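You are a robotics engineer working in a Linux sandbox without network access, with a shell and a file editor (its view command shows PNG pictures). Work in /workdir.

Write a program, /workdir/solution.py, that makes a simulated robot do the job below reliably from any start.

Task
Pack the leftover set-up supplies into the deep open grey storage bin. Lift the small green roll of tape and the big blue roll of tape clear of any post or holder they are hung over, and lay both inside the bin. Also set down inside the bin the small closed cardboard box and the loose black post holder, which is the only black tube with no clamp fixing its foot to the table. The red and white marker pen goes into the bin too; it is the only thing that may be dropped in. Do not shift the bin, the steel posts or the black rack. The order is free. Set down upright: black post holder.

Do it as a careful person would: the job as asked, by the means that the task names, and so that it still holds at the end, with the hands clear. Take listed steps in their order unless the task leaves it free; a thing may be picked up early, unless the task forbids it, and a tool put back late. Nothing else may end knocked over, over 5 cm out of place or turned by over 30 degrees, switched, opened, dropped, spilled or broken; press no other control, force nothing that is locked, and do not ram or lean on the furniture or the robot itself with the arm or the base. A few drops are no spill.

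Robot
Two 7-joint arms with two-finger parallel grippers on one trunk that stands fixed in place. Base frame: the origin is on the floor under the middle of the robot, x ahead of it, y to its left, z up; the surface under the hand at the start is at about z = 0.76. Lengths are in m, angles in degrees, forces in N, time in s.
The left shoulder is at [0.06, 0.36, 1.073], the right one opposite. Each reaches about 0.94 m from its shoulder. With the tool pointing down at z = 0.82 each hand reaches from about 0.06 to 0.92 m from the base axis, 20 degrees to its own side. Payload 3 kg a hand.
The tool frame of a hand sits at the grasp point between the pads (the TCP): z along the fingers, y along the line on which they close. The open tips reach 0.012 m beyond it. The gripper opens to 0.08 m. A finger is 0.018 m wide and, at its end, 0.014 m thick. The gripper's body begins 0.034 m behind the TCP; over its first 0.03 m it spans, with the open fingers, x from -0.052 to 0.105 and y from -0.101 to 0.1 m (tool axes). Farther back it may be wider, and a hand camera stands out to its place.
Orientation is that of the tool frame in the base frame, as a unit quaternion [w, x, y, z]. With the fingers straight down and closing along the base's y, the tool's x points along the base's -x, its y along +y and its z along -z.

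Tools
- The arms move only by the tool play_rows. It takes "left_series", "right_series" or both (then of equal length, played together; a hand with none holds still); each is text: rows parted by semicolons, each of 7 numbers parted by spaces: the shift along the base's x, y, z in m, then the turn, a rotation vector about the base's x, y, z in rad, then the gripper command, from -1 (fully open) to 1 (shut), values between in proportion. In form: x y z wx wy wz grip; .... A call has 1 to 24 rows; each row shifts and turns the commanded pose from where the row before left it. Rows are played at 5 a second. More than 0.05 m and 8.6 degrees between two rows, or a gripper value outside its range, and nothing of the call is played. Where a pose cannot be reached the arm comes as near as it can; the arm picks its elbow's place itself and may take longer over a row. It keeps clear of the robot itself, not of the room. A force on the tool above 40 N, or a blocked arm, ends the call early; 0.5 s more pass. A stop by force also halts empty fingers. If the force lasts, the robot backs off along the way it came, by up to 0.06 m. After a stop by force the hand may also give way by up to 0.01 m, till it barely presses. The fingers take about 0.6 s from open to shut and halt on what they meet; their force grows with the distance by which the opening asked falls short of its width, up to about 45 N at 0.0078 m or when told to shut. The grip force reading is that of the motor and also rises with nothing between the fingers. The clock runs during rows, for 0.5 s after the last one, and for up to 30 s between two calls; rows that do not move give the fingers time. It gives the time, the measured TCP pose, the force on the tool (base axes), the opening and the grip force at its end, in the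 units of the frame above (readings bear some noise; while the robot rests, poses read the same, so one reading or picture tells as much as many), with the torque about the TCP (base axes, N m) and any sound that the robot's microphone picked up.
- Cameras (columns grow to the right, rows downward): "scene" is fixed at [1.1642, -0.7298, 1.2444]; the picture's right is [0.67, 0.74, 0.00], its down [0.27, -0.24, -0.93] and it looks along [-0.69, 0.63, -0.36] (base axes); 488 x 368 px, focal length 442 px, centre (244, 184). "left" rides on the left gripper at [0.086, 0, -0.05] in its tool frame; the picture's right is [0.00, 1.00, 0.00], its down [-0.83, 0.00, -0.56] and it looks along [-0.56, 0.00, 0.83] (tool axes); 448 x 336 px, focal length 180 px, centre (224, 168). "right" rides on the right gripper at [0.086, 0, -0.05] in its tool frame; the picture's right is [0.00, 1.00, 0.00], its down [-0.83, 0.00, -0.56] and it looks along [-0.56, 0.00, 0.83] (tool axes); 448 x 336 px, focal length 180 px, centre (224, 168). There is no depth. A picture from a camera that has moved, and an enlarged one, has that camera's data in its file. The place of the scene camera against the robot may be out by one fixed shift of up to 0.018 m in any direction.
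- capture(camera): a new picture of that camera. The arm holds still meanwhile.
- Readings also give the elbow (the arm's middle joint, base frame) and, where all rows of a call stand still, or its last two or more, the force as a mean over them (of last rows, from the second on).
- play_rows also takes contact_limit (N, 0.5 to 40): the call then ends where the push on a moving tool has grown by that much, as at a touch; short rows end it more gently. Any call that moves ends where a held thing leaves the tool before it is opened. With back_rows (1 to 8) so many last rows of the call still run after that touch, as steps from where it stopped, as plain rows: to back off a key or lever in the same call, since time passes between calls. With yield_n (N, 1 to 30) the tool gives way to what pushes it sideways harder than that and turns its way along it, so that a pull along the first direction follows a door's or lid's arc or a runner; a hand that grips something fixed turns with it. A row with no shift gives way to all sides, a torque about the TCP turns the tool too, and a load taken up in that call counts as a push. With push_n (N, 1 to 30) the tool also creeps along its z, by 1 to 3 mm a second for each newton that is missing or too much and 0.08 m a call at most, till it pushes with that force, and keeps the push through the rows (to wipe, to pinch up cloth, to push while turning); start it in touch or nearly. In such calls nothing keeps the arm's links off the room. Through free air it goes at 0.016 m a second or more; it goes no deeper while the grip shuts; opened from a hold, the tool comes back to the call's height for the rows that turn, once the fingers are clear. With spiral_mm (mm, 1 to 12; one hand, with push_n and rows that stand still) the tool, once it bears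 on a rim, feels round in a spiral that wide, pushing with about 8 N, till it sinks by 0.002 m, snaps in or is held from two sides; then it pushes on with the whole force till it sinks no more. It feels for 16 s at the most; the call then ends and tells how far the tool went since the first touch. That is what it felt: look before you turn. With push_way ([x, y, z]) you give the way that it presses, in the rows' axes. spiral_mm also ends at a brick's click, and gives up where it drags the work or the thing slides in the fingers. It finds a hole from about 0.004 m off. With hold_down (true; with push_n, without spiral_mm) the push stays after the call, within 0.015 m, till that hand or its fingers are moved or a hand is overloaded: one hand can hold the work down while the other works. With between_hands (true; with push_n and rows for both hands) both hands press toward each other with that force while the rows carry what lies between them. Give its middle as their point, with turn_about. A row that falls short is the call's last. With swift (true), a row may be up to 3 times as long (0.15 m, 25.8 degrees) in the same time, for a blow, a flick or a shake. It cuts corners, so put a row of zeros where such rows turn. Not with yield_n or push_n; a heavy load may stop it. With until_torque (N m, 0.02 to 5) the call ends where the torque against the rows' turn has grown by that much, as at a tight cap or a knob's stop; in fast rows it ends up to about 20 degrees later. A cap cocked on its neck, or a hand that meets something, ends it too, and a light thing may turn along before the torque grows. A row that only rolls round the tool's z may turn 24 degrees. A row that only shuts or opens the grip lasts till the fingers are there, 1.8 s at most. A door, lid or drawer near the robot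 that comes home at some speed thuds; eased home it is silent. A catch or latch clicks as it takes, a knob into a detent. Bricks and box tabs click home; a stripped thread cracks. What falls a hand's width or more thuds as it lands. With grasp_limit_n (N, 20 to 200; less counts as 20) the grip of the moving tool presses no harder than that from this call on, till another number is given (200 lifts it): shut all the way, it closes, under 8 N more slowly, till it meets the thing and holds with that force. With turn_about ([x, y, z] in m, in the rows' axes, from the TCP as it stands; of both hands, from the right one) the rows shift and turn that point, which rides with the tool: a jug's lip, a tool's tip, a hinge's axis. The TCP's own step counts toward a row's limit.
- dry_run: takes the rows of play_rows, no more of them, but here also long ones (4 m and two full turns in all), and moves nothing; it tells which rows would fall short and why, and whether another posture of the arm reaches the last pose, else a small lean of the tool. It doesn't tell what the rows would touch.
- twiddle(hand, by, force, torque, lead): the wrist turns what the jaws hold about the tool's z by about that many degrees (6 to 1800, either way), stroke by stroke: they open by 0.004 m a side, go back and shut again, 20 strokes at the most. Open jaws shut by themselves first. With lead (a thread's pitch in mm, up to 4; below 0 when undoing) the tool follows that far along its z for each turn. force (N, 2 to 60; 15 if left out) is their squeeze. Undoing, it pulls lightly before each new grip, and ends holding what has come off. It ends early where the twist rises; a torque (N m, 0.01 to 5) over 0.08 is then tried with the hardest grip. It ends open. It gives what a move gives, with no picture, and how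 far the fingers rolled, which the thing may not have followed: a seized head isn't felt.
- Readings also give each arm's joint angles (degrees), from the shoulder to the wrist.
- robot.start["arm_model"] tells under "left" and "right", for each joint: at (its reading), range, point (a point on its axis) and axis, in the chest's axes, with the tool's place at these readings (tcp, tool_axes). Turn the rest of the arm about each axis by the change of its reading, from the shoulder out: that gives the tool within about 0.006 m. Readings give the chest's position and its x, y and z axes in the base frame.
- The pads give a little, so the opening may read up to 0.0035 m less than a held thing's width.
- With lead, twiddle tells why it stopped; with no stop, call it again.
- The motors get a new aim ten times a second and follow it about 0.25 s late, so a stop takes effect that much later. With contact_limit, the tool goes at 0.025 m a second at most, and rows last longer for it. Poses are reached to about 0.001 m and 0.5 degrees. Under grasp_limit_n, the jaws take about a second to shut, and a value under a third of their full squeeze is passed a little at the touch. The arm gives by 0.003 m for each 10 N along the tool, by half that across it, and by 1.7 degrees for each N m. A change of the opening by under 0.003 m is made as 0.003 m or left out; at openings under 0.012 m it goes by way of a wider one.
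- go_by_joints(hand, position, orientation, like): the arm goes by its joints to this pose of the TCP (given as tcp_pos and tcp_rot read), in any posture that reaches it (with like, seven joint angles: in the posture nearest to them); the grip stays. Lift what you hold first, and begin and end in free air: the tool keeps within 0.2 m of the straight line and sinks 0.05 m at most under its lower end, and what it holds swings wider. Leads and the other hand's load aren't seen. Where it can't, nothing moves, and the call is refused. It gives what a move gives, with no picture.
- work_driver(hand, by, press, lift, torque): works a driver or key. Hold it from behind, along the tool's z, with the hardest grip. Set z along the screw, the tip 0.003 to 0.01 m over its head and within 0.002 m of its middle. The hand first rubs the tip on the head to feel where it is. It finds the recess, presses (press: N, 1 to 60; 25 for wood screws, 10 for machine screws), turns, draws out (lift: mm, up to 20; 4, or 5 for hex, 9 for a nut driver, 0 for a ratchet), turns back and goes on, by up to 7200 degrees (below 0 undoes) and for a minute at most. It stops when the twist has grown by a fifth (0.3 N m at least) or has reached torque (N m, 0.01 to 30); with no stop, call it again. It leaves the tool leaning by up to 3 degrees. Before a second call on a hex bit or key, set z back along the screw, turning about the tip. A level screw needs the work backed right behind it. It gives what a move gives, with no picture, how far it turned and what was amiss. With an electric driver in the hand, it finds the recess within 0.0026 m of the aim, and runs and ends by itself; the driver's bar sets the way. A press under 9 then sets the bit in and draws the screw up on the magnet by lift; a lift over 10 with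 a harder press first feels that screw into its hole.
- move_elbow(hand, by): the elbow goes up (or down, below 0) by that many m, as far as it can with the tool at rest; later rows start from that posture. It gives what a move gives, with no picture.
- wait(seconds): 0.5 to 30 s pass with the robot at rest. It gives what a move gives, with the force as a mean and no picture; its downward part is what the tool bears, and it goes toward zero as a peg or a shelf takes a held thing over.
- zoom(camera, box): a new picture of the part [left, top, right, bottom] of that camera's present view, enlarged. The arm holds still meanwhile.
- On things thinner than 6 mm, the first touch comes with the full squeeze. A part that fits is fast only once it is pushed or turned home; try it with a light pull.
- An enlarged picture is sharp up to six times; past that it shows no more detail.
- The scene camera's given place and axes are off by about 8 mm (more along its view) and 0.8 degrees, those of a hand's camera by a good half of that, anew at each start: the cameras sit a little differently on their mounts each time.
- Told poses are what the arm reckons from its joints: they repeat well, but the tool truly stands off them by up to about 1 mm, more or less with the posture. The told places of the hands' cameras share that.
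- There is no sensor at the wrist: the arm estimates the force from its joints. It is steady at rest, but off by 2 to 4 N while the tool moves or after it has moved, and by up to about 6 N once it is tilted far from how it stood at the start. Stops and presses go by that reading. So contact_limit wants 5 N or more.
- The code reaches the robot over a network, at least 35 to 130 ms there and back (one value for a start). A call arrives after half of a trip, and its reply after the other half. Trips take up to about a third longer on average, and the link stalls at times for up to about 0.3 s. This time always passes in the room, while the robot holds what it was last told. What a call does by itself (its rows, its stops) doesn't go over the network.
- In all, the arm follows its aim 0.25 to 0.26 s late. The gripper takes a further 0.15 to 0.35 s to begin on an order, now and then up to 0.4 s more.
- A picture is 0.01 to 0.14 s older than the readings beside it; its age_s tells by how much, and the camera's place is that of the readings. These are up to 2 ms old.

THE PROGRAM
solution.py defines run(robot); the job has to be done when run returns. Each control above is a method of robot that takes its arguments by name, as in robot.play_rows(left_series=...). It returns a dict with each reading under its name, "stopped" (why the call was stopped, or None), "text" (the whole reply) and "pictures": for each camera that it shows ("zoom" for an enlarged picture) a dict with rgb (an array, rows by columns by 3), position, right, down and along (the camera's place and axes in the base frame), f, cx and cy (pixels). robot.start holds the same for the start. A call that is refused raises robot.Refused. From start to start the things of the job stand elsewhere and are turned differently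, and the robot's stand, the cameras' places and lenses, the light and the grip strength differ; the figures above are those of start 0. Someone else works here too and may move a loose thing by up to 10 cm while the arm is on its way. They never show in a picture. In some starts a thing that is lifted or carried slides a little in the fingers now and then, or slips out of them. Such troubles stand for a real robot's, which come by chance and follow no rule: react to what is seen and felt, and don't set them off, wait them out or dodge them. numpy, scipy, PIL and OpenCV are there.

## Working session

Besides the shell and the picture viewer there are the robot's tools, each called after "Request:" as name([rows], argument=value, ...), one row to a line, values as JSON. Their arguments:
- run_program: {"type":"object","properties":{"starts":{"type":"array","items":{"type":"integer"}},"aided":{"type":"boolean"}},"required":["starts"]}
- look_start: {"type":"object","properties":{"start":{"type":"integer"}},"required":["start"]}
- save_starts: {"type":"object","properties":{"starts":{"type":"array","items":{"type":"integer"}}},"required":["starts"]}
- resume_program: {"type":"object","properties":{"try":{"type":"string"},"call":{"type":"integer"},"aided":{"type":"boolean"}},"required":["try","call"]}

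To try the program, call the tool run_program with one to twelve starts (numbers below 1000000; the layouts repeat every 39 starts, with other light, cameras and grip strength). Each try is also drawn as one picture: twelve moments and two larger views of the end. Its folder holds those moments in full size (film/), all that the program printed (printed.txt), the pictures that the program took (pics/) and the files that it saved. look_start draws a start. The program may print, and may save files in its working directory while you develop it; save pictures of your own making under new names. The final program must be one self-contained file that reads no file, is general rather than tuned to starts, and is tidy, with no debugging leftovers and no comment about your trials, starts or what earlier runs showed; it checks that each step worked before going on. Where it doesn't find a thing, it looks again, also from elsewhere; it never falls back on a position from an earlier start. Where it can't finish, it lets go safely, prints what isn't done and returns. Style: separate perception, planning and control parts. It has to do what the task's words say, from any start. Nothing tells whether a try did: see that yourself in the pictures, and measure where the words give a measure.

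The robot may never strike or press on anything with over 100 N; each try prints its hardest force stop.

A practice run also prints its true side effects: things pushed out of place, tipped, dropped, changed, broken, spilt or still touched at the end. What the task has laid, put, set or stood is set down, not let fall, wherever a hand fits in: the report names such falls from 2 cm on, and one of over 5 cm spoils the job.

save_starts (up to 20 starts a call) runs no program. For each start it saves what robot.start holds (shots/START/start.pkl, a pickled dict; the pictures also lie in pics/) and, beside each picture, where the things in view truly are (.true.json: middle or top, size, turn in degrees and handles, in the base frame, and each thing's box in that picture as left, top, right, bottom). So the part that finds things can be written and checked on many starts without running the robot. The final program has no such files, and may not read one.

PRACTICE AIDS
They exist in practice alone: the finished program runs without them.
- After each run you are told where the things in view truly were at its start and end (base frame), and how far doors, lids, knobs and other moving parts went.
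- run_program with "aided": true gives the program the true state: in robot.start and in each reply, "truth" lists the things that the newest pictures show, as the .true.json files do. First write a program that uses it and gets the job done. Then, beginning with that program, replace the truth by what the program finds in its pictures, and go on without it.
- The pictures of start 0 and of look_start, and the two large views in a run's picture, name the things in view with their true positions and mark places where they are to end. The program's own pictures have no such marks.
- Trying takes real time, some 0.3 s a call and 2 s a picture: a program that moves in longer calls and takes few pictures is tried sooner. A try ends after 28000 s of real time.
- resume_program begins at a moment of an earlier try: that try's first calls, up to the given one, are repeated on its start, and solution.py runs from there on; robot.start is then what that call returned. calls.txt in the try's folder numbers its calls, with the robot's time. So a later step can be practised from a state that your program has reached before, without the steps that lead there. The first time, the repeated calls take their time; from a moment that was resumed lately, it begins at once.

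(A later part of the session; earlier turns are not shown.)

```bash
cd /workdir/dev && cat src/i_job.py src/h_arm.py
```

```text
# ======================================================================================
# Control: the job
# ======================================================================================

SURVEY = {"left": [(0.48, 0.24, 0, 10), (0.5, 0.04, 0, 28), (0.66, 0.06, -80, 25), (0.68, 0.26, -160, 25),
                   (0.64, 0.46, -80, 12), (0.48, 0.46, -10, 28)],
          "right": [(0.48, -0.06, 0, 10), (0.66, -0.08, 80, 25), (0.76, -0.26, 160, 20), (0.66, -0.3, 90, 32),
                    (0.6, -0.28, 10, 28)]}
SQUEEZE = {BOX: 25}
ATTEMPTS = 8


@contextmanager
def attempt(subject):
    """Report a setback and go on."""
    try:
        yield
    except Setback as reason:
        print(f"{subject}: {reason}")


class Job:
    def __init__(self, robot):
        self.robot, self.scene, self.busy = robot, Scene(), None
        self.arms = {hand: Arm(robot, hand) for hand in SIDE}
        self.planner = Planner(self.scene, {hand: arm.kinematics for hand, arm in self.arms.items()})

    def run(self):
        self.survey()
        self.scene.doubts[BIN] = self.scene.poses.get(BIN, frame(PARK["right"][:3, 3]))[:3, 3]
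        for shape in 2 * SUPPLIES:
            self.pack(shape)
        for hand, arm in self.arms.items():
            with attempt(f"{hand} arm"):
                arm.park()
        left_over = [shape.name for shape in SUPPLIES if not self.scene.packed(shape)]
        print("Not done: " + ", ".join(left_over) if left_over else "Everything is in the bin.")

    def use(self, hand):
        """The arm to work with, once the other one is out of its way."""
        for other, arm in self.arms.items():
            if other != hand:
                arm.park()
        self.busy = hand
        return self.arms[hand]

    def survey(self):
        views = {hand: [arm.view(self.robot.start)] for hand, arm in self.arms.items()}
        with attempt("survey"):
            if self.arms["left"].pose[1, 3] < 0.15:
                self.arms["left"].park()
        for hand, arm in self.arms.items():
            for x, y, yaw, tilt in SURVEY[hand]:
                with attempt("survey"):
                    self.use(hand).travel(frame((x, y, 0.28), aim(yaw, tilt)))
                    views[hand].append(arm.view())
            arm.mounting = calibrate(views[hand])
            self.place_pillar(table_edge(views["left"]))
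        self.scene.survey(views["left"] + views["right"])
        self.place_pillar(self.scene.clutter.edge)

    def place_pillar(self, edge):
        for arm in self.arms.values():
            arm.kinematics.place_pillar(edge, self.scene.poses.get(POST))

    def look_round(self, point):
        """Views of a point from three sides, by the arm that takes them more easily."""
        looks = [self.planner.look(hand, point * (1, 1, 0), arm.pose) for hand, arm in self.arms.items()]
        look = min(looks, key=lambda option: option.cost + 2 * (option.hand != self.busy))
        if look.hand is None:
            return []
        arm = self.use(look.hand)
        arm.rise()
        arm.open(OPEN)
        views = []
        for tool in look.tools:
            arm.travel(tool)
            views.append(arm.view())
        return views

    def locate(self, shape):
        """Look for a thing where it should be, then all over the table; tells whether it was found."""
        scene, best = self.scene, Sighting()
        first = scene.doubts.setdefault(shape, scene.poses.get(shape, PARK["left"])[:3, 3])
        sweep = vec(*grid(scene.clutter.edge + np.array([0.12, 0.32]), [-0.5, -0.2, 0.1, 0.4], 0))
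        for point in [first] if scene.in_bin(shape) else [first, *sweep[np.argsort(norm(sweep - first))]]:
            views = self.look_round(point)
            found = scene.find(shape, views, point)
            best = clearest(best, found)
            if scene.is_sure(shape, found):
                break
        if best.match < GOOD_MATCH[shape]:
            return False
        if best is not found or norm((best.pose[:3, 3] - point)[:2]) > 0.05:
            scene.poses[shape], point = best.pose, best.pose[:3, 3]
            views = self.look_round(point)
            found = scene.find(shape, views, point)
        if not scene.accept(shape, found):
            return False
        scene.note_clutter(views)
        if scene.in_bin(shape) and shape is not BIN:
            scene.review(shape, views)
        return True

    def pack(self, shape):
        scene, shifts = self.scene, 2
        for _ in range(ATTEMPTS):
            with attempt(shape.name):
                if scene.packed(shape) or BIN in scene.doubts and not self.locate(BIN):
                    return
                if not self.locate(shape) or scene.packed(shape):
                    return
                pick = self.planner.pick(shape)
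                if pick.cramped and shifts > 0 and (self.drag if shape is BOX else self.turn)(shape):
                    shifts -= 1
                elif pick.hand is None:
                    return
                else:
                    self.deliver(self.pick_up(shape, pick))

    def approach(self, arm, shape, tool):
        """Come down on a thing, looking from above on the way whether it is still there."""
        lowest = max(0.045 - tool[2, :3] @ CAMERA_AT, 0)
        arm.travel(at_height(tool, CRUISE))
        arm.move(at_height(tool, max(ABOVE_ALL, tool[2, 3] + lowest + 0.05) + 0.02))
        for height in (lowest + 0.035, lowest):
            free = arm.feel(shifted(tool, height * UP))
            found = self.scene.confirm(shape, [arm.view()])
            shift = (found.pose - self.scene.poses[shape])[:3, 3] * (1, 1, 0)
            if found.match < GOOD_MATCH[shape] or norm(shift) > 0.005:
                raise Setback("it is no longer where it was")
            if not free:
                break
        if not (free and arm.feel(shifted(tool, shift / 2))):
            self.planner.failures.append(tool)
            raise Setback("the hand met something on its way down")

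    def turn(self, shape):
        """Turn a rod where it lies; tells whether there was a way to."""
        pick = self.planner.turn(shape)
        if pick.cramped:
            return False
        arm = self.use(pick.hand)
        arm.open(opening_for(pick.width))
        self.approach(arm, shape, pick.tool)
        arm.shut(20)
        arm.open(opening_for(pick.width))
        return True

    def drag(self, shape):
        """Draw a thing out of a tight spot; tells whether there was a way to."""
        drag = self.planner.drag(shape)
        if drag.hand is None:
            return False
        arm = self.use(drag.hand)
        arm.open(DRAG_GAP)
        self.approach(arm, shape, drag.tool)
        self.scene.doubts[shape] = self.scene.poses[shape][:3, 3] + drag.shift
        arm.move(arm.pose, push_n=6, push_way=[0, 0, -1])
        arm.move(shifted(arm.pose, drag.shift), 0.005, push_n=6, push_way=[0, 0, -1])
        return True

    def pick_up(self, shape, pick):
        scene, arm = self.scene, self.use(pick.hand)
        arm.open(opening_for(pick.width))
        self.approach(arm, shape, pick.tool)
        arm.shut(SQUEEZE.get(shape, 200))
        if not -0.005 < arm.gap - pick.width < (0.017 if shape is HOLDER else 0.005):
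            arm.open(opening_for(pick.width))
            self.planner.failures.append(pick.tool)
            raise Setback("the fingers did not close on it")
        return Load(arm, shape, scene.poses[shape])

    def lift(self, load):
        """Lift it straight off whatever it hangs over."""
        scene, arm = self.scene, load.arm
        unhook = np.zeros(3)
        if scene.hung(load.shape):
            unhook = 0.003 * unit((scene.poses[POST] - load.pose)[:3, 3] * (1, 1, 0))
        del scene.poses[load.shape]
        for shift in (unhook + 0.006 * UP, 0.075 * UP):
            if not arm.feel(shifted(arm.pose, shift), 10):
                raise Setback(arm.reading["stopped"])
        arm.rise()

    def deliver(self, load):
        """Set a thing down in the bin; failing that, on the table for a new grip, or where it came from."""
        onto_side = [partial(self.onto_table, lying=True)] * (load.shape is HOLDER)
        for step in (self.into_bin, self.onto_table, *onto_side, self.put_back):
            with attempt(load.shape.name):
                step(load)
                return
            self.scene.doubts[load.shape] = load.pose[:3, 3]
            if not load.arm.holds():
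                return
        load.release()

    def into_bin(self, load):
        self.lift(load)
        if not load.look():
            raise Setback("it cannot be made out between the fingers")
        self.set_down(load, self.planner.in_bin)
        middle = (self.scene.poses[load.shape] + self.scene.poses[BIN])[:3, 3] / 2
        self.scene.settle(load.shape, self.look_round(middle))

    def onto_table(self, load, lying=False):
        self.set_down(load, partial(self.planner.on_table, lying=lying), lying)

    def put_back(self, load):
        if norm((load.arm.pose - load.taken_at)[:2, 3]) > 0.01:
            load.arm.travel(at_height(load.taken_at, CRUISE))
        load.arm.feel(load.taken_at)
        self.scene.doubts[load.shape] = load.pose[:3, 3]
        load.release()

    def set_down(self, load, choose, lying=False):
        """Lower a thing to the place that choose picks, and let go once it is seen to be there."""
        arm, shape = load.arm, load.shape
        for slack in (0.003, 0.003, 0.004, 0.005, 0.006):
            place = choose(arm.hand, shape, load.pose, arm.pose, arm.gap)
            if place.cost > REGRIP_COST:
                break
            planned = place.tool @ load.held
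            arm.travel(at_height(place.tool, CRUISE))
            arm.move(load.hover(place.tool))
            load.look()
            if apart(place.tool @ load.held, planned) > slack:
                continue
            arm.feel(shifted(place.tool, -0.003 * UP * (shape is HOLDER)))
            load.check()
            if apart(load.pose, planned) < (0.016 if lying else 2 * slack):
                self.scene.poses[shape], self.scene.doubts[shape] = place.rest, place.rest[:3, 3]
                return load.release(place.opening)
            self.planner.failures.append(place.tool)
            arm.rise()
        raise Setback("it cannot be set down there as it is held")


def run(robot):
    Job(robot).run()


# ======================================================================================
# Control: one arm and what it holds
# ======================================================================================

PARK = {"left": frame((0.36, 0.36, 0.6), aim(0)), "right": frame((0.36, -0.22, 0.6), aim(0))}


class Setback(Exception):
    """A step did not work out."""


class Arm:
    def __init__(self, robot, hand):
        self.robot, self.hand, self.reading = robot, hand, robot.start
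        self.kinematics = Kinematics(robot.start, hand)
        self.opening, self.mounting = OPEN, np.zeros(6)

    @property
    def pose(self):
        rotation = Rotation.from_quat(np.roll(self.reading[self.hand + "_tcp_rot"], -1)).as_matrix()
        return frame(self.reading[self.hand + "_tcp_pos"] - TABLE, rotation)

    @property
    def gap(self):
        return self.reading[self.hand + "_finger_gap"]

    def view(self, reply=None):
        picture = (reply or self.robot.capture(camera=self.hand))["pictures"][self.hand]
        return View(picture, self.pose, self.gap).mount(self.mounting)

    def play(self, steps, **options):
        """Play shifts and turns; tells whether all of them were played."""
        rows = np.c_[steps, np.full(len(steps), np.clip(1 - 2 * self.opening / OPEN, -1, 1))]
        for part in np.array_split(rows, (len(rows) + 23) // 24):
            series = ";".join(" ".join(f"{value:.6f}" for value in row) for row in part)
            self.reading = self.robot.play_rows(**{self.hand + "_series": series}, **options)
            if self.reading["stopped"]:
                return False
        return True

    def steps_to(self, goal, step):
        twist = twist_to(goal, self.pose)
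        count = int(max(norm(twist[:3]) / step, np.degrees(norm(twist[3:])) / 6)) + 1
        return np.tile(twist / count, (count, 1))

    def move(self, goal, step=0.03, **options):
        """Go straight to a pose."""
        if not self.play(self.steps_to(goal, step), **options):
            raise Setback(self.reading["stopped"])

    def feel(self, goal, force=6):
        """Go slowly to a pose and stop at a touch; tells whether there was none."""
        return self.play(self.steps_to(goal, 0.005), contact_limit=force)

    def rise(self):
        """Go straight up, slowly at first, until the hand is above everything on the table."""
        climb = CRUISE - self.pose[2, 3]
        if climb > 0.1:
            self.move(shifted(self.pose, 0.03 * UP), 0.006)
        if climb > 0.005:
            self.move(at_height(self.pose, CRUISE), 0.02)

    def hop(self, goal, joints):
        """Go to a pose close by, in a given posture; tells whether nothing stopped the arm."""
        try:
            self.reading = self.robot.go_by_joints(
                hand=self.hand, position=list(goal[:3, 3] + TABLE), like=list(joints),
                orientation=list(np.roll(Rotation.from_matrix(goal[:3, :3]).as_quat(), 1)))
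        except self.robot.Refused:
            self.play(self.steps_to(goal, 0.03))
        return not self.reading["stopped"]

    def travel(self, goal):
        """Go to a pose above everything on the table. A blocked arm backs out and keeps wider of the pillar."""
        if norm(twist_to(goal, self.pose) * (1, 1, 0, 0.1, 0.1, 0.1)) < 0.015 and self.pose[2, 3] > ABOVE_ALL:
            return self.move(goal)
        self.rise()
        for waypoint in self.kinematics.route(self.pose, goal):
            origin = self.pose, self.reading[self.hand + "_joint angles"]
            if not self.hop(waypoint, self.kinematics.joints(waypoint)):
                setback = Setback(self.reading["stopped"])
                if "blocked" in self.reading["stopped"]:
                    self.kinematics.caution += 0.01
                    self.hop(*origin)
                raise setback
        if apart(self.pose, goal) > 0.01:
            raise Setback("the hand fell short")

    def park(self):
        if apart(self.pose, PARK[self.hand]) > 0.02:
            self.travel(PARK[self.hand])

    def open(self, opening):
        if opening != self.opening:
            self.opening = opening
            self.play(np.zeros((1, 6)))

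    def shut(self, force):
        self.opening = 0.0
        self.play(np.zeros((3, 6)), grasp_limit_n=force)

    def holds(self):
        """Whether something is between the shut fingers, once these have had time to close."""
        if self.opening > 0:
            return False
        self.reading = self.robot.wait(seconds=1.5 if self.reading["stopped"] else 0.5)
        return self.gap > 0.008


class Load:
    """A thing between an arm's fingers. held is its pose in the tool's axes, and taken_at
    the tool's pose when it was picked up."""

    def __init__(self, arm, shape, pose):
        self.arm, self.shape, self.taken_at, self.held = arm, shape, arm.pose, inverse(arm.pose) @ pose

    @property
    def pose(self):
        return self.arm.pose @ self.held

    def check(self):
        if not self.arm.holds():
            raise Setback("it has slipped out of the fingers")

    def look(self):
        """See how it lies in the hand now; tells whether it could be made out."""
        self.check()
        seen = in_hand(self.shape, self.arm.view(), self.held)
        if seen is not None:
            self.held = seen if apart(seen, self.held) > 0.005 else nudged(self.held, twist_to(seen, self.held) / 2)
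        return seen is not None

    def hover(self, tool):
        """The pose over this one at which the thing just clears everything."""
        return shifted(tool, UP * max(ABOVE_ALL - carry(tool @ self.held, self.shape.corners)[:, 2].min(), 0))

    def release(self, opening=None):
        self.arm.open(opening or min(self.arm.gap + RELEASE, OPEN))
        self.arm.rise()
```

```bash
cd /workdir/dev && cat src/f_kin.py src/e_scene.py
```

```text
# ======================================================================================
# Planning: how an arm stands
# ======================================================================================

@dataclass
class Posture:
    """spare: reach left over; twist: turn of the forearm; bend: angle between forearm and tool; roll: last
    joint, from mid-range; room: distance from the pillar; low: height of the forearm's lowest point."""
    spare: np.ndarray
    twist: np.ndarray
    bend: np.ndarray
    roll: np.ndarray
    elbow: np.ndarray
    room: np.ndarray
    low: np.ndarray

    def strain(self):
        """Nothing for an easy posture, infinite for one that the arm cannot take."""
        limits = ((self.spare, 0.04, 0.012, 1), (self.twist, 70, 95, 2), (self.bend, 28, 14, 1),
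                  (np.abs(self.roll), 130, 152, 1), (self.room, 0.04, 0.008, 3), (self.low, 0.14, 0.105, 4))
        shares = [(ramp(value, easy, utmost), weight) for value, easy, utmost, weight in limits]
        return sum(np.where(share < 1, weight * share, np.inf) for share, weight in shares)


class Kinematics:
    """One arm with its elbow up. The right elbow points inward, away from the pillar that stands
    before the table's right corner."""

    def __init__(self, start, hand):
        self.model = model = {key: np.array(value) for key, value in start["arm_model"][hand].items()}
        self.side, self.elbow_heading = SIDE[hand], {"left": None, "right": 31.0}[hand]
        self.points = points = model["point"] + start["chest position"] - TABLE
        self.tool = frame(model["tcp"] + start["chest position"] - TABLE, model["tool_axes"].T)
        self.shoulder = points[1]
        self.upper, self.fore = norm(points[3] - points[1]), norm(points[5] - points[3])
        self.crook = np.arccos(abs(model["axis"][4] @ unit(points[5] - points[3])))
        self.upper_crook = np.arccos(abs(model["axis"][2] @ unit(points[3] - points[1])))
        to_tool = self.tool[:3, 3] - points[5]
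        self.length = abs(to_tool @ model["axis"][6])
        self.offset = np.sqrt(to_tool @ to_tool - self.length ** 2)
        self.roll_middle = model["range"][6].mean()
        self.pillar, self.caution = np.array([(0.175, -1.0), (0.455, -0.44)]), 0.0

    def place_pillar(self, edge, post=None):
        """Narrow down where the pillar stands, from the table's edge and the post that is screwed to the table."""
        self.pillar[:, 0] = edge - 0.187, edge - 0.103
        if post is not None:
            self.pillar[1, 1] = post[1, 3] - 0.87

    def posture(self, poses):
        """How the arm stands at each of these tool poses."""
        x, y, z, position = np.moveaxis(poses[..., :3, :], -1, 0)
        flange = position - self.length * z - self.shoulder
        forearm, swivel = unit(flange * (1, 1, 0)), 0.0
        for _ in range(8):
            outward = unit(forearm - dot(forearm, z)[..., None] * z)
            wrist = flange - self.offset * outward
            span, along = norm(wrist)[..., None], unit(wrist)
            corner = np.arccos(np.clip((span ** 2 + self.fore ** 2 - self.upper ** 2) / (2 * span * self.fore), -1, 0.9999))
            middle, radius = span - self.fore * np.cos(corner), self.fore * np.sin(corner)
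            leftward = unit(np.cross(UP, along))
            upward = np.cross(along, leftward)
            if self.elbow_heading is not None:
                aside = turned(self.elbow_heading)[:, 1:2]
                upper_arm = along / np.tan(np.arctan2(radius, middle) + self.upper_crook) + np.cos(swivel) * upward
                sine = -(upper_arm @ aside) / (leftward @ aside)
                swivel = np.arcsin(np.clip(sine, -0.5, 0.5))
            across = np.cos(swivel) * upward + np.sin(swivel) * leftward
            forearm = np.cos(corner + self.crook) * along - np.sin(corner + self.crook) * across
        roll = -self.side * heading(vec(-dot(outward, x), dot(outward, y)))
        elbow = middle * along + radius * across
        hinge, knuckle = np.cross(along, across), unit(np.cross(forearm, z))
        housing, palm = elbow + 0.075 * hinge, flange + (self.length - 0.08) * z
        arm = [(0.058, 0.5 * elbow), (0.058, 0.8 * elbow), (0.04, housing - 0.018 * along), (0.04, housing + 0.018 * along),
               (0.052, (housing + wrist - 0.28 * forearm) / 2), (0.05, wrist + 0.08 * knuckle),
               *[(0.06, wrist - back * forearm) for back in (0.28, 0.21, 0.14, 0.07, 0)]]
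        hand = [(0.065, flange - 0.02 * z), (0.08, flange + 0.08 * z),
                (0.045, palm + 0.07 * y), (0.045, palm - 0.07 * y), (0.035, palm + 0.085 * x)]
        return Posture(spare=self.upper + self.fore - span[..., 0], twist=angle(-hinge, knuckle), bend=angle(forearm, z),
                       roll=wrap(roll - self.roll_middle), elbow=self.shoulder + elbow, room=self.room(arm + hand),
                       low=self.shoulder[2] + np.min([place[..., 2] - radius for radius, place in arm], 0))

    def room(self, balls):
        """Distance from the pillar of the nearest of some balls, each a radius and a place from the shoulder."""
        radii, places = zip(*balls)
        places = (np.stack(places, -2) + self.shoulder)[..., :2]
        return (norm(places - places.clip(*self.pillar)) - radii).min(-1) - self.caution

    def bearing(self, pose):
        return heading(pose[..., :3, 3] - self.shoulder)

    def joints(self, pose):
        """Joint angles for one tool pose."""
        posture, inward = self.posture(pose), -self.side * self.bearing(pose)
        first = inward if self.elbow_heading is None else self.elbow_heading
        seed = np.array([first, 25, inward - first, 100, 0, posture.bend, posture.roll + self.roll_middle])

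        def misfit(angles):
            turns = unit(self.model["axis"]) * np.radians(angles - self.model["at"])[:, None]
            links = [np.eye(4)]
            for point, rotation in zip(self.points, Rotation.from_rotvec(turns).as_matrix()):
                links.append(links[-1] @ frame(point - rotation @ point, rotation))
            elbow = carry(links[3], self.points[3:4])[0]
            return np.r_[(links[7] @ self.tool - pose)[:3].ravel(), 0.3 * (elbow - posture.elbow),
                         4e-4 * (angles[0] - first), 2e-5 * (angles - seed)]

        low, high = self.model["range"].T
        return least_squares(misfit, np.clip(seed, low + 1, high - 1), bounds=(low, high), x_scale=30, max_nfev=60).x

    def route(self, start, goal):
        """Waypoints from start to goal, the hand turning the way that the last joint allows.
        A steeply tilted hand makes the way nearly upright."""
        ends = nearly_upright(np.stack([start, goal]))
        first, last = angles_of(ends)
        turn = np.diff(self.side * self.posture(ends).roll + self.bearing(ends))[0]
        last[0] = first[0] + turn + wrap(last[0] - first[0] - turn)
        count = 4 * int(max(norm(goal[:3, 3] - start[:3, 3]) / 0.22, abs(last[0] - first[0]) / 90) + 1) + 1
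        path = frame(np.linspace(start[:3, 3], goal[:3, 3], count), aim(*np.linspace(first, last, count).T))
        shortfall = np.maximum(0.03 - self.posture(path).spare, 0)
        path = shifted(path, unit((self.shoulder - path[:, :3, 3]) * (1, 1, 0)) * shortfall[:, None])
        detour = np.zeros(count)
        for _ in range(10):
            detour += 0.03 * (self.posture(shifted(path, vec(0, detour, 0))).room < 0.015)
        path = shifted(path, vec(0, ndimage.maximum_filter1d(detour, 3), 0))
        stops = ndimage.maximum_filter1d((self.posture(path).room < 0.04) | (detour > 0), 3) | (np.arange(count) % 4 == 0)
        stops[[0, -1]] = apart(ends[0], start) > 0.005, apart(ends[1], goal) > 0.005
        return [*path[stops], goal]


# ======================================================================================
# Perception: what is known about the room
# ======================================================================================

SUPPLIES = GREEN, HOLDER, BLUE, BOX, MARKER
WORK_AREA = (CELLS[..., 0] > 0.34) & (CELLS[..., 0] < 0.96) & (np.abs(CELLS[..., 1]) < 0.72)
UPRIGHT = 0.98
GOOD_MATCH = {BIN: 0.9, BLUE: 0.8, GREEN: 0.7, BOX: 0.7, HOLDER: 0.7, MARKER: 0.8}


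class Scene:
    """Where the bin and the supplies are, and what else stands on the table. doubts holds,
    for each thing whose place is not sure, the point at which to look for it first."""

    def __init__(self):
        self.poses, self.doubts, self.clutter = {}, {}, Clutter()

    def things(self):
        return list(self.poses.items())

    def in_bin(self, shape):
        """Whether all of a thing lies within the bin's walls."""
        if shape not in self.poses or BIN not in self.poses:
            return False
        corners = carry(inverse(self.poses[BIN]) @ self.poses[shape], shape.corners)
        return bool((np.abs(corners) < (0.08, 0.122, 0.125)).all())

    def packed(self, shape):
        return self.in_bin(shape) and shape not in self.doubts and (shape is not HOLDER or self.poses[shape][2, 2] > UPRIGHT)

    def finder(self, views, shape, wary=False):
        covers = [(other, pose) for other, pose in self.things() if other in (BIN, BOX) and other is not shape]
        return Finder(views, covers, self.misgiving) if wary else Finder(views, covers)

    def misgiving(self, shape, pose):
        """A thing can hardly reach into the table or another thing, or be where something else has always stood."""
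        points = carry(pose, shape.probes)
        clash = any(shape.contains(carry(inverse(pose) @ place, other.skin[::3]), -0.003).any()
                    for other, place in self.things() if other is not shape and other not in self.doubts)
        crowding = np.mean(self.clutter.heights()[cell_of(points)] > points[:, 2] + 0.005)
        return 0.25 * ((clash or points[:, 2].min() < -0.005) + crowding)

    def survey(self, views):
        """Find everything in the first views of the table."""
        finder = Finder(views)
        for shape in (BIN, *SUPPLIES):
            rests = shape.rests[-1:] if shape is GREEN else shape.rests[:1]
            self.accept(shape, finder.search(shape, WORK_AREA & ~self.taken(shape), rests))
        self.clutter.edge = table_edge(views)
        self.note_clutter(views)

    def note_clutter(self, views):
        for view in views:
            self.clutter.add(view, self.things())

    def accept(self, shape, found):
        """Take a sighting for true if it matches well; tells whether it does."""
        if found.match < GOOD_MATCH[shape]:
            return False
        self.poses[shape] = found.pose
        self.doubts.pop(shape, None)
        if shape is GREEN and POST not in self.poses and 12 < slant(found.pose[:3, 2]) < 30 and not self.in_bin(GREEN):
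            self.poses[POST] = post_of(found.pose)
        return True

    def taken(self, shape):
        """Map of where other things stand; the holder and a tape may stand one within the other."""
        taken = np.zeros(CELLS.shape[:2], np.uint8)
        for other, pose in self.things():
            if other is not shape and {other, shape} - {HOLDER, BLUE, GREEN, POST}:
                cv2.fillConvexPoly(taken, cv2.convexHull(np.int32(cell_of(carry(pose, other.corners))).T[:, ::-1].copy()), 1)
        return taken > 0

    def hung(self, shape):
        pose = self.poses[shape]
        return shape is GREEN and POST in self.poses and norm((pose - self.poses[POST])[:2, 3]) < 0.02

    def confirm(self, shape, views):
        """Fit a thing where it is thought to be."""
        pose = self.poses[shape]
        finder = self.finder(views, shape, wary=shape is HOLDER and pose[2, 2] < UPRIGHT)
        lies_flat = abs(carry(pose, shape.corners)[:, 2].min()) < 0.002 and slant(pose[:3, 2]) % 90 < 0.5
        freedom = ON_TOP if lies_flat else LOOSE
        found = finder.best_fit(shape, [pose], freedom)
        return finder.spin(found.pose, freedom) if shape is HOLDER else found

    def seek(self, shape, views, around):
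        """The best sighting near a point: at rest on the table, or else aslant or on top of something."""
        finder, near = self.finder(views, shape, wary=True), WORK_AREA & (norm(CELLS - around[:2]) < 0.22)
        found = finder.search(shape, near & ~self.taken(shape), shape.rests)
        if shape is BIN:
            return found
        raised = [(shifted(pose, rise * UP), period) for rise in (0.004, 0.016, 0.03) for pose, period in shape.rests]
        guesses = [finder.best_fit(shape, finder.guesses(shape, lie, near, 3), 2 * LOOSE) for lie in raised if found.match < 1]
        guesses = [finder.hunt(shape, guess.pose, 2 * LOOSE) for guess in sorted([found, *guesses], key=lambda g: -g.match)[:4]]
        if shape is HOLDER:
            found, guesses = finder.spin(found.pose, ON_TOP), [finder.spin(guess.pose, LOOSE) for guess in guesses]
        return preferred(found, clearest(*guesses))

    def find(self, shape, views, around):
        """The best sighting of a thing, where it was or else near a point."""
        if not views:
            return Sighting()
        found = self.confirm(shape, views) if shape in self.poses else Sighting()
        return found if found.match > 1 else preferred(found, self.seek(shape, views, around))

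    def is_sure(self, shape, found):
        """A sighting in a new place has to match better than one that bears out the old."""
        margin = found.match - GOOD_MATCH[shape]
        return margin > 0.2 or margin > 0 and shape in self.poses and apart(found.pose, self.poses[shape]) < 0.01

    def settle(self, shape, views):
        """Find a thing that has just been let go in the bin."""
        freedom = LOOSE * ((4, 4, 2, 1.5, 1.5, 1.5) if shape is MARKER else (1, 1, 0.5, 0.5, 0.5, 1))
        self.accept(shape, self.finder(views, shape).hunt(shape, self.poses[shape], freedom))
        self.review(shape, views)

    def review(self, shape, views):
        """See that a thing has not upset the holder on its way into the bin. The others may be covered by now."""
        for other in (BIN, *filter(self.packed, SUPPLIES)):
            if other is not shape and not self.accept(other, self.confirm(other, views)) and other in (BIN, HOLDER):
                self.doubts[other] = self.poses[other][:3, 3]


def post_of(tape_pose):
    """The steel post hardly shows, but a tape that hangs aslant has it against its raised side."""
    downhill = unit(tape_pose[:3, 2] * np.sign(tape_pose[2, 2]) * (1, 1, 0))
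    return frame(tape_pose[:3, 3] * (1, 1, 0) - 0.006 * downhill)


def in_hand(shape, view, held):
    """Find a held thing between the fingers; the pose is given and returned in the tool's axes."""
    sightings = []
    for scale in (1, 3):
        spread = np.diag([0.005 * scale, 0.001 * scale, 0.004 * scale, 0.03, 0.15 * scale, 0.03])
        freedom = (spread.reshape(6, 2, 3) @ view.tool[:3, :3].T).reshape(6, 6)
        sightings.append(Finder([view]).hunt(shape, view.tool @ held, freedom))
    found = preferred(*sightings)
    if shape is HOLDER and (view.tool @ held)[2, 2] < UPRIGHT:
        found = Finder([view]).spin(found.pose, freedom / 3)
    return inverse(view.tool) @ found.pose if found.match > GOOD_MATCH[shape] else None
```

```bash
cd /workdir/dev && cat lib.py q6.py q7.py src/z_dev.py build.sh; grep -v "   search" ../runs/025_start170/log.txt | cut -c1-175 | head -20; ls ../runs/025_start170 ../runs/025_start170/film
```

```text
import sys,pickle,glob,time,os
sys.path.insert(0,'/workdir/dev')
for f in sorted(glob.glob('/workdir/dev/src/[a-i]_*.py')): exec(compile(open(f).read(),f,'exec'))
from mont import mont
def survey(d,cal=True):
    L,T=pickle.load(open(d+'/log.pkl','rb')); V={h:[View(p,t,g) for hh,p,g,t in L if hh==h] for h in SIDE}
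    if cal:
        cf=d+'/cal.pkl'
        if not os.path.exists(cf): pickle.dump({h:calibrate(V[h]) for h in V},open(cf,'wb'))
        c=pickle.load(open(cf,'rb'))
        for h in V:
            for v in V[h]: v.mount(c[h])
    return V,T
SURV=[d for d in sorted(glob.glob('/workdir/runs/01[13]_*')) if os.path.exists(d+'/log.pkl')]
NAMES={'parts bin':BIN,'masking tape':BLUE,'insulating tape':GREEN,'short screw box':BOX,'tall post holder':HOLDER,'marker pen':MARKER}
def tpose(n,t):
    c=np.array(t['centre'])-TABLE; y=t['yaw']; s=NAMES[n]
    if s is BIN: return frame((*c[:2],0),turned(y))
    if s is HOLDER: return frame(c-turned(y+90)@[0.0055,0,0],turned(y+90))
    if s is MARKER: return frame(c,turned(y,0,90))
    if s is GREEN: return frame(c,turned(0,-t['tilt']))
    return frame(c,turned(y))
AREA=(CELLS[...,0]>0.38)&(CELLS[...,0]<0.92)&(abs(CELLS[...,1])<0.68)
def perr(s,p,tp):
    d=(p-tp)[:3,3]*1000; ax=2 if s in(MARKER,GREEN,BLUE) else 0
    a=wrap(heading(p[:3,ax])-heading(tp[:3,ax]),180 if s is BOX else 360) if s not in(GREEN,BLUE) else np.degrees(np.arccos(min(1,abs(p[:3,2]@tp[:3,2]))))
    return np.r_[d,a]
def draw(v,items,sc=1.0,gam=0.7):
    im=cv2.resize((255*(v.rgb/255)**gam).astype(np.uint8),None,fx=sc,fy=sc,interpolation=cv2.INTER_CUBIC)
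    for k,(s,p) in enumerate(items):
        for u in v.project(carry(p,s.edges(p,v.eye)[:,0])):
            if abs(u).max()<3000: cv2.circle(im,tuple(np.int32((u+.5)*sc)),0 if sc<1.3 else 1,[(255,255,0),(255,0,255),(0,255,0),(255,0,0),(0,255,255),(255,128,0)][k%6],-1)
    return im

def hmap(H,x0=0.3,x1=1.0,y0=-0.75,y1=0.75,top=0.2):
    i0,j0=cell_of(np.array([x0,y0])); i1,j1=cell_of(np.array([x1,y1]))
    im=cv2.applyColorMap(np.uint8(np.clip(H[i0:i1,j0:j1]/top,0,1)*255),cv2.COLORMAP_TURBO)[...,::-1].copy(); im[H[i0:i1,j0:j1]==0]=0
    return im[::-1,::-1].copy()
SH={s.name:s for s in (*NAMES.values(),POST)}
class Run:
    def __init__(s,d):
        d=d if d.startswith('/') else glob.glob('/workdir/runs/'+d)[-1]
        s.d=d; s.L=pickle.load(open(d+'/log.pkl','rb')); s.ev=s.L['events']; s.K={h:Kinematics(s.L['start'],h) for h in SIDE}
    def view(s,n):
        v=s.L['views'][n]; t=v['told']
        V=View(dict(rgb=v['rgb'],position=t[:3,3]+TABLE,right=t[:3,0],down=t[:3,1],along=t[:3,2],f=v['f'],cx=v['c'][0]+.5,cy=v['c'][1]+.5),v['tool'],v['gap']).mount(s.L['mount'][v['hand']]); V.n=n; V.truth=v['truth']; return V
    def events(s,kind,shape=None): return [e for e in s.ev if e['kind']==kind and shape in(None,SH[e['shape']])]
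    def scene(s,e):
        S=Scene(); S.poses={SH[k]:p for k,p in e['poses'].items()}
        c=[x for x in s.ev[:[id(x) for x in s.ev].index(id(e))+1] if 'clutter' in x]
        S.clutter.known=c[-1]['clutter'].astype(np.float32) if c else np.zeros(CELLS.shape[:2],np.float32); return S
def crop(v,items,c,half,sc=3):
    im=draw(v,items,sc); x,y=np.int32((v.project(c[None])[0]+.5)*sc); h=int(half*sc); im=np.pad(im,((h,h),(h,h),(0,0))); x,y=np.clip(x,0,im.shape[1]-2*h),np.clip(y,0,im.shape[0]-2*h); return im[y:y+2*h,x:x+2*h]
from lib import *
for n in sys.argv[1:]:
    R=Run(n)
    for e in R.events('pick',HOLDER)[1:3]:
        S=R.scene(e); S.clutter.edge=S.poses[BLUE][0,3]-.16 if not S.in_bin(BLUE) else .41
        for K in R.K.values(): K.place_pillar(S.clutter.edge,S.poses.get(POST))
        P=Planner(S,R.K); pose=S.poses[HOLDER]; t0=time.time()
        print(n,'pose',pose[:3,3].round(3),'axis',pose[:3,2].round(2),'knob',pose[:3,0].round(2),'in bin',(inverse(S.poses[BIN])@pose)[:3,3].round(3))
        pk=P.pick(HOLDER)
        if pk.hand is None: print('   none; turn',P.turn(HOLDER).cost); continue
        h=inverse(pose)@pk.tool
        print('   pick',pk.hand,round(pk.cost,1),pk.cramped,pk.width,angles_of(pk.tool).round(),'along %.3f off %.3f theta %.0f'%(h[2,3],norm(h[:2,3]),angle(h[:3,2],-UP)),'%.0fs'%(time.time()-t0))
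        for ly in (False,True):
            pl=P.on_table(pk.hand,HOLDER,pose,pk.tool,pk.width,ly)
            if pl.tool is None: continue
            print('     lying' if ly else '     stand',round(pl.cost,1),pl.tool[:3,3].round(3),angles_of(pl.tool).round(),pl.opening,'low %.3f'%R.K[pk.hand].posture(pl.tool).low,'%.0fs'%(time.time()-t0))
            if ly:
                S.poses[HOLDER]=pl.rest; p2=P.pick(HOLDER); h=inverse(pl.rest)@p2.tool
                print('       then',p2.hand,round(p2.cost,1),p2.cramped,angles_of(p2.tool).round(),'along %.3f theta %.0f'%(h[2,3],angle(h[:3,2],-UP)))
            break
from lib import *
for d in sum([sorted(glob.glob('/workdir/runs/%s*'%a)) for a in sys.argv[1:]],[]):
    R=Run(d); e=R.events('pick',HOLDER)[0]
    S=R.scene(e); S.clutter.edge=S.poses[BLUE][0,3]-.16
    for K in R.K.values(): K.place_pillar(S.clutter.edge,S.poses.get(POST))
    P=Planner(S,R.K); pose=S.poses[HOLDER]; t0=time.time(); pk=P.pick(HOLDER); h=inverse(pose)@pk.tool
    pl=P.in_bin(pk.hand,HOLDER,pose,pk.tool,pk.width); B=inverse(S.poses[BIN])
    print(d[-12:],pk.hand,round(pk.cost,1),pk.cramped,pk.width,angles_of(pk.tool).round(),'along %.3f'%h[2,3],'| place %.1f'%pl.cost,(B@pl.rest)[:3,3].round(3),angles_of(B@pl.tool).round(),'%.0fs'%(time.time()-t0),flush=True)


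# ---- dev logging ----
import pickle as _pk, time as _tm, traceback as _tb, builtins as _bi
_NAMES={'parts bin':BIN,'masking tape':BLUE,'insulating tape':GREEN,'short screw box':BOX,'tall post holder':HOLDER,'marker pen':MARKER}
_LOG=[]; _TRUE={}; _LINES=[]; _VIEWS=[]; _NOW=[0,0]
def _say(*a):
    _LINES.append('[%3d %3.0fs %3.0fc] '%(_NOW[1],_NOW[0],_tm.process_time())+' '.join(str(x) for x in a))
def print(*a):
    _say('PRINT',*a); _bi.print(*a)
class _Spy:
    def __init__(s,r): s.r=r; s.start=r.start; s.Refused=r.Refused
    def __getattr__(s,n):
        def call(**k):
            _NOW[1]+=1
            try: o=getattr(s.r,n)(**k)
            except s.Refused as e: _say('REFUSED',n,e); raise
            _NOW[0]=o.get('time_s',_NOW[0])
            for t in o.get('truth') or []:
                if 'centre' in t and t['name'] in _NAMES: _TRUE[_NAMES[t['name']].name]=t
            if o.get('stopped'): _say('STOP',n,o['stopped'][:110],o.get('left_force' if 'left_series' in k or k.get('hand')=='left' else 'right_force'))
            for w in ('leant','thud','sound'):
                if w in o.get('text',''): i=o['text'].index(w); _say('TEXT',o['text'][max(0,i-20):i+60].replace('\n',' '),o.get('right_joint angles'))
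            return o
        return call
def _r(x,n=1): return np.round(np.asarray(x,float),n).tolist()
def _err(shape,pose):
    t=_TRUE.get(shape.name)
    if t is None: return ''
    c=carry(pose,np.array([[0.0055,0,0] if shape is HOLDER else [0,0,0.0625] if shape is BIN else [0,0,0]]))[0]+TABLE
    y=wrap(heading(pose[:3,2 if shape is MARKER else 0])-t['yaw']-90*(shape is HOLDER),180 if shape is BOX else 360)
    return 'err %s %s tilt %.0f/%s'%(_r((c-t['centre'])*1000),'' if shape in(BLUE,GREEN) else 'yaw %.1f'%y,90-slant(pose[:3,2]) if shape is MARKER else slant(pose[:3,2]),t['tilt'])
def _wrap(owner,name,after):
    f=owner[name] if isinstance(owner,dict) else getattr(owner,name)
    def g(*a,**k):
        o=f(*a,**k); after(o,*a,**k); return o
    owner.__setitem__(name,g) if isinstance(owner,dict) else setattr(owner,name,g)
def _view(v,arm,reply=None):
    v.n=len(_VIEWS); _VIEWS.append(dict(hand=arm.hand,rgb=v.rgb.astype(np.uint8),told=v.told,f=v.focal,c=v.centre,tool=v.tool,gap=v.gap,truth=dict(_TRUE),call=_NOW[1]))
_wrap(Arm,'view',_view)
def _ev(kind,shape,views,**k): _LOG.append(dict(kind=kind,shape=shape.name,views=[v.n for v in views],poses={s.name:p for s,p in _JOB[0].scene.poses.items()},**k))
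_wrap(Finder,'search',lambda o,f,s,*a:_say('   search',s.name,'%.2f'%o.match,_r(o.pose[:3,3],3),_err(s,o.pose)))
_wrap(Scene,'seek',lambda o,sc,s,views,around:(_say('   SEEK',s.name,[v.n for v in views],'%.2f'%o.match,_r(o.pose[:3,3],3),_err(s,o.pose)),_ev('seek',s,views,found=o.pose,match=o.match,around=around)))
_wrap(Scene,'confirm',lambda o,sc,s,views:(_say('   confirm',s.name,[v.n for v in views],'%.2f'%o.match,_err(s,o.pose)),_ev('confirm',s,views,found=o.pose,match=o.match)))
_M=[0,0]
_wrap(Finder,'hunt',lambda o,*a:_M.__setitem__(slice(0,2),[o.match,_M[0]]))
_wrap(Scene,'settle',lambda o,sc,s,views,*a:(_say('SETTLED',s.name,[v.n for v in views],'%.2f'%_M[0],_r((inverse(sc.poses[BIN])@sc.poses[s])[:3,3],3),_err(s,sc.poses[s]),'doubts',[d.name for d in sc.doubts]),_ev('settled',s,views)))
_G=globals()
def _ih(o,s,v,held):
    if o is None: _say('   in_hand',s.name,v.n,'NONE %.2f/%.2f'%(_M[1],_M[0]),'gap',v.gap)
    else: _say('   in_hand',s.name,v.n,'%.2f/%.2f'%(_M[1],_M[0]),'moved',_r((o-held)[:3,3]*1000),_r(np.degrees(twist_to(o,held)[3:]),0),'gap',v.gap,_err(s,v.tool@o))
    _ev('in_hand',s,[v],held=held,found=o,match=_M[0])
_wrap(_G,'in_hand',_ih)
_wrap(Planner,'pick',lambda o,p,s:(_say('PICK',s.name,o.hand,'%.1f'%o.cost,'cramped' if o.cramped else '',*(() if o.hand is None else (_r(o.tool[:3,3],3),_r(angles_of(o.tool),0)))),_ev('pick',s,[],clutter=p.scene.clutter.heights().astype(np.float16))))
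_wrap(Planner,'turn',lambda o,p,s:_say('TURN',s.name,o.hand,'%.1f'%o.cost,o.cramped,*(() if o.hand is None else (_r(o.tool[:3,3],3),_r(angles_of(o.tool),0)))))
_wrap(Planner,'drag',lambda o,p,s:_say('DRAG',s.name,o.hand,'%.1f'%o.cost,*(() if o.hand is None else (_r(o.tool[:3,3],3),_r(angles_of(o.tool),0),_r(o.shift,3)))))
_sd=Job.set_down
def _set_down(job,load,choose,lying=False):
    def ch(*P):
        o=choose(*P); B=inverse(job.scene.poses[BIN])
        _say('PLACE'+' lying'*lying+' table'*isinstance(choose,partial),load.shape.name,'%.1f'%o.cost,*(() if o.tool is None else ('tool',_r((B@o.tool)[:3,3],3),_r(angles_of(B@o.tool),0),'rest',_r((B@o.rest)[:3,3],3),'fall %.0f'%(1000*(o.tool@load.held-o.rest)[2,3]))))
        _ev('place',load.shape,[],held=load.held,tool=load.arm.pose,gap=load.arm.gap,hand=load.arm.hand,place=o.tool)
        return o
    return _sd(job,load,ch,lying)
Job.set_down=_set_down
def _feel(o,arm,goal,*a):
    if not o: _say('   TOUCH off',_r((arm.pose-goal)[:3,3]*1000),'F',arm.reading[arm.hand+'_force'],'gap',arm.gap)
_wrap(Arm,'feel',_feel)
_wrap(Arm,'shut',lambda o,arm,f:_say('   shut',arm.gap,arm.reading[arm.hand+'_gripper_force']))
_JOB=[]
def run(robot):
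    _JOB.append(Job(_Spy(robot)))
    try: _JOB[0].run()
    except Exception: _say(_tb.format_exc()); _bi.print('CRASH',_tb.format_exc()[-400:])
    _say('end')
    open('log.txt','w').write('\n'.join(_LINES)+'\n')
    _pk.dump(dict(views=_VIEWS,events=_LOG,mount={h:a.mounting for h,a in _JOB[0].arms.items()},start={k:v for k,v in robot.start.items() if k not in('pictures','truth')}),open('log.pkl','wb'))
#!/bin/sh
# build.sh [dev]
cd /workdir/dev
if [ "$1" = dev ]; then cat src/[a-i]_*.py src/z_dev.py > ../solution.py; else cat src/[a-i]_*.py > ../solution.py; fi
python -c "import runpy; runpy.run_path(\"../solution.py\")" && wc -l ../solution.py
[ 42  84s  46c]    confirm bin [13, 14, 15] 1.41 err [0.2, 0.5, 0.5] yaw 0.5 tilt 0/0
[ 55 105s  48c]    confirm green tape [16, 17, 18] 1.26 err [-1.1, 1.4, -2.8]  tilt 20/21
[ 55 105s  48c] PICK green tape None inf cramped
[ 55 105s  48c] TURN green tape None inf True
[ 64 118s  51c]    confirm post holder [19, 20, 21] 1.12 err [0.0, 1.1, 0.0] yaw -10.5 tilt 0/0
[ 64 118s  53c] PICK post holder right 2.5  [0.71, 0.052, 0.051] [169.0, 12.0, 0.0]
[ 74 140s  54c]    confirm post holder [22] 1.20 err [1.0, -0.6, 0.0] yaw -9.3 tilt 0/0
[ 76 143s  55c]    confirm post holder [23] 1.24 err [1.0, -0.5, 0.0] yaw -8.7 tilt 0/0
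[ 78 146s  55c]    shut 0.0257 45.2
[ 83 153s  57c]    in_hand post holder 24 1.12/1.12 moved [1.5, 0.1, 0.2] [-1.0, 1.0, 2.0] gap 0.0259 err [-0.0, -0.6, 0.6] yaw -11.4 tilt 1/0
[ 83 153s  57c] PLACE post holder 2.5 tool [-0.038, -0.069, 0.056] [5.0, 11.0, -0.0] rest [-0.039, -0.07, 0.039] fall 2
[ 88 160s  58c]    in_hand post holder 25 1.19/1.17 moved [-0.5, -0.0, 0.1] [1.0, -0.0, -2.0] gap 0.0259 err [-0.5, 1.0, -0.8] yaw -8.1 tilt 0/1
[103 184s  61c]    confirm bin [26, 27, 28] 1.41 err [0.6, 0.3, -0.5] yaw -0.5 tilt 0/0
[103 184s  61c] SETTLED post holder [26, 27, 28] 1.26 [-0.038, -0.07, 0.039] err [-0.6, 0.7, 0.0] yaw -10.7 tilt 0/0 doubts []
[110 196s  62c]    confirm blue tape [29, 30, 31] 1.48 err [0.2, 0.2, 0.5]  tilt 0/0
[110 196s  72c] PICK blue tape right 2.1  [0.72, 0.08, 0.024] [-180.0, 14.0, 0.0]
[115 216s  73c]    confirm blue tape [32] 1.40 err [0.3, 0.1, 0.5]  tilt 0/0
[117 219s  73c]    confirm blue tape [33] 1.41 err [0.3, 0.1, 0.5]  tilt 0/0
[119 222s  73c]    shut 0.0185 44.7
[125 231s  74c]    in_hand blue tape 34 1.40/1.40 moved [1.1, -0.7, -0.1] [-0.0, -0.0, 2.0] gap 0.0185 err [0.3, 0.6, 0.8]  tilt 0/0
../runs/025_start170:
calls.txt
film
film.png
log.pkl
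log.txt
pics
printed.txt
solution.py

../runs/025_start170/film:
00_0s.png
01_27s.png
02_74s.png
03_98s.png
04_125s.png
05_160s.png
06_189s.png
07_247s.png
08_293s.png
09_372s.png
10_435s.png
11_516s.png
```

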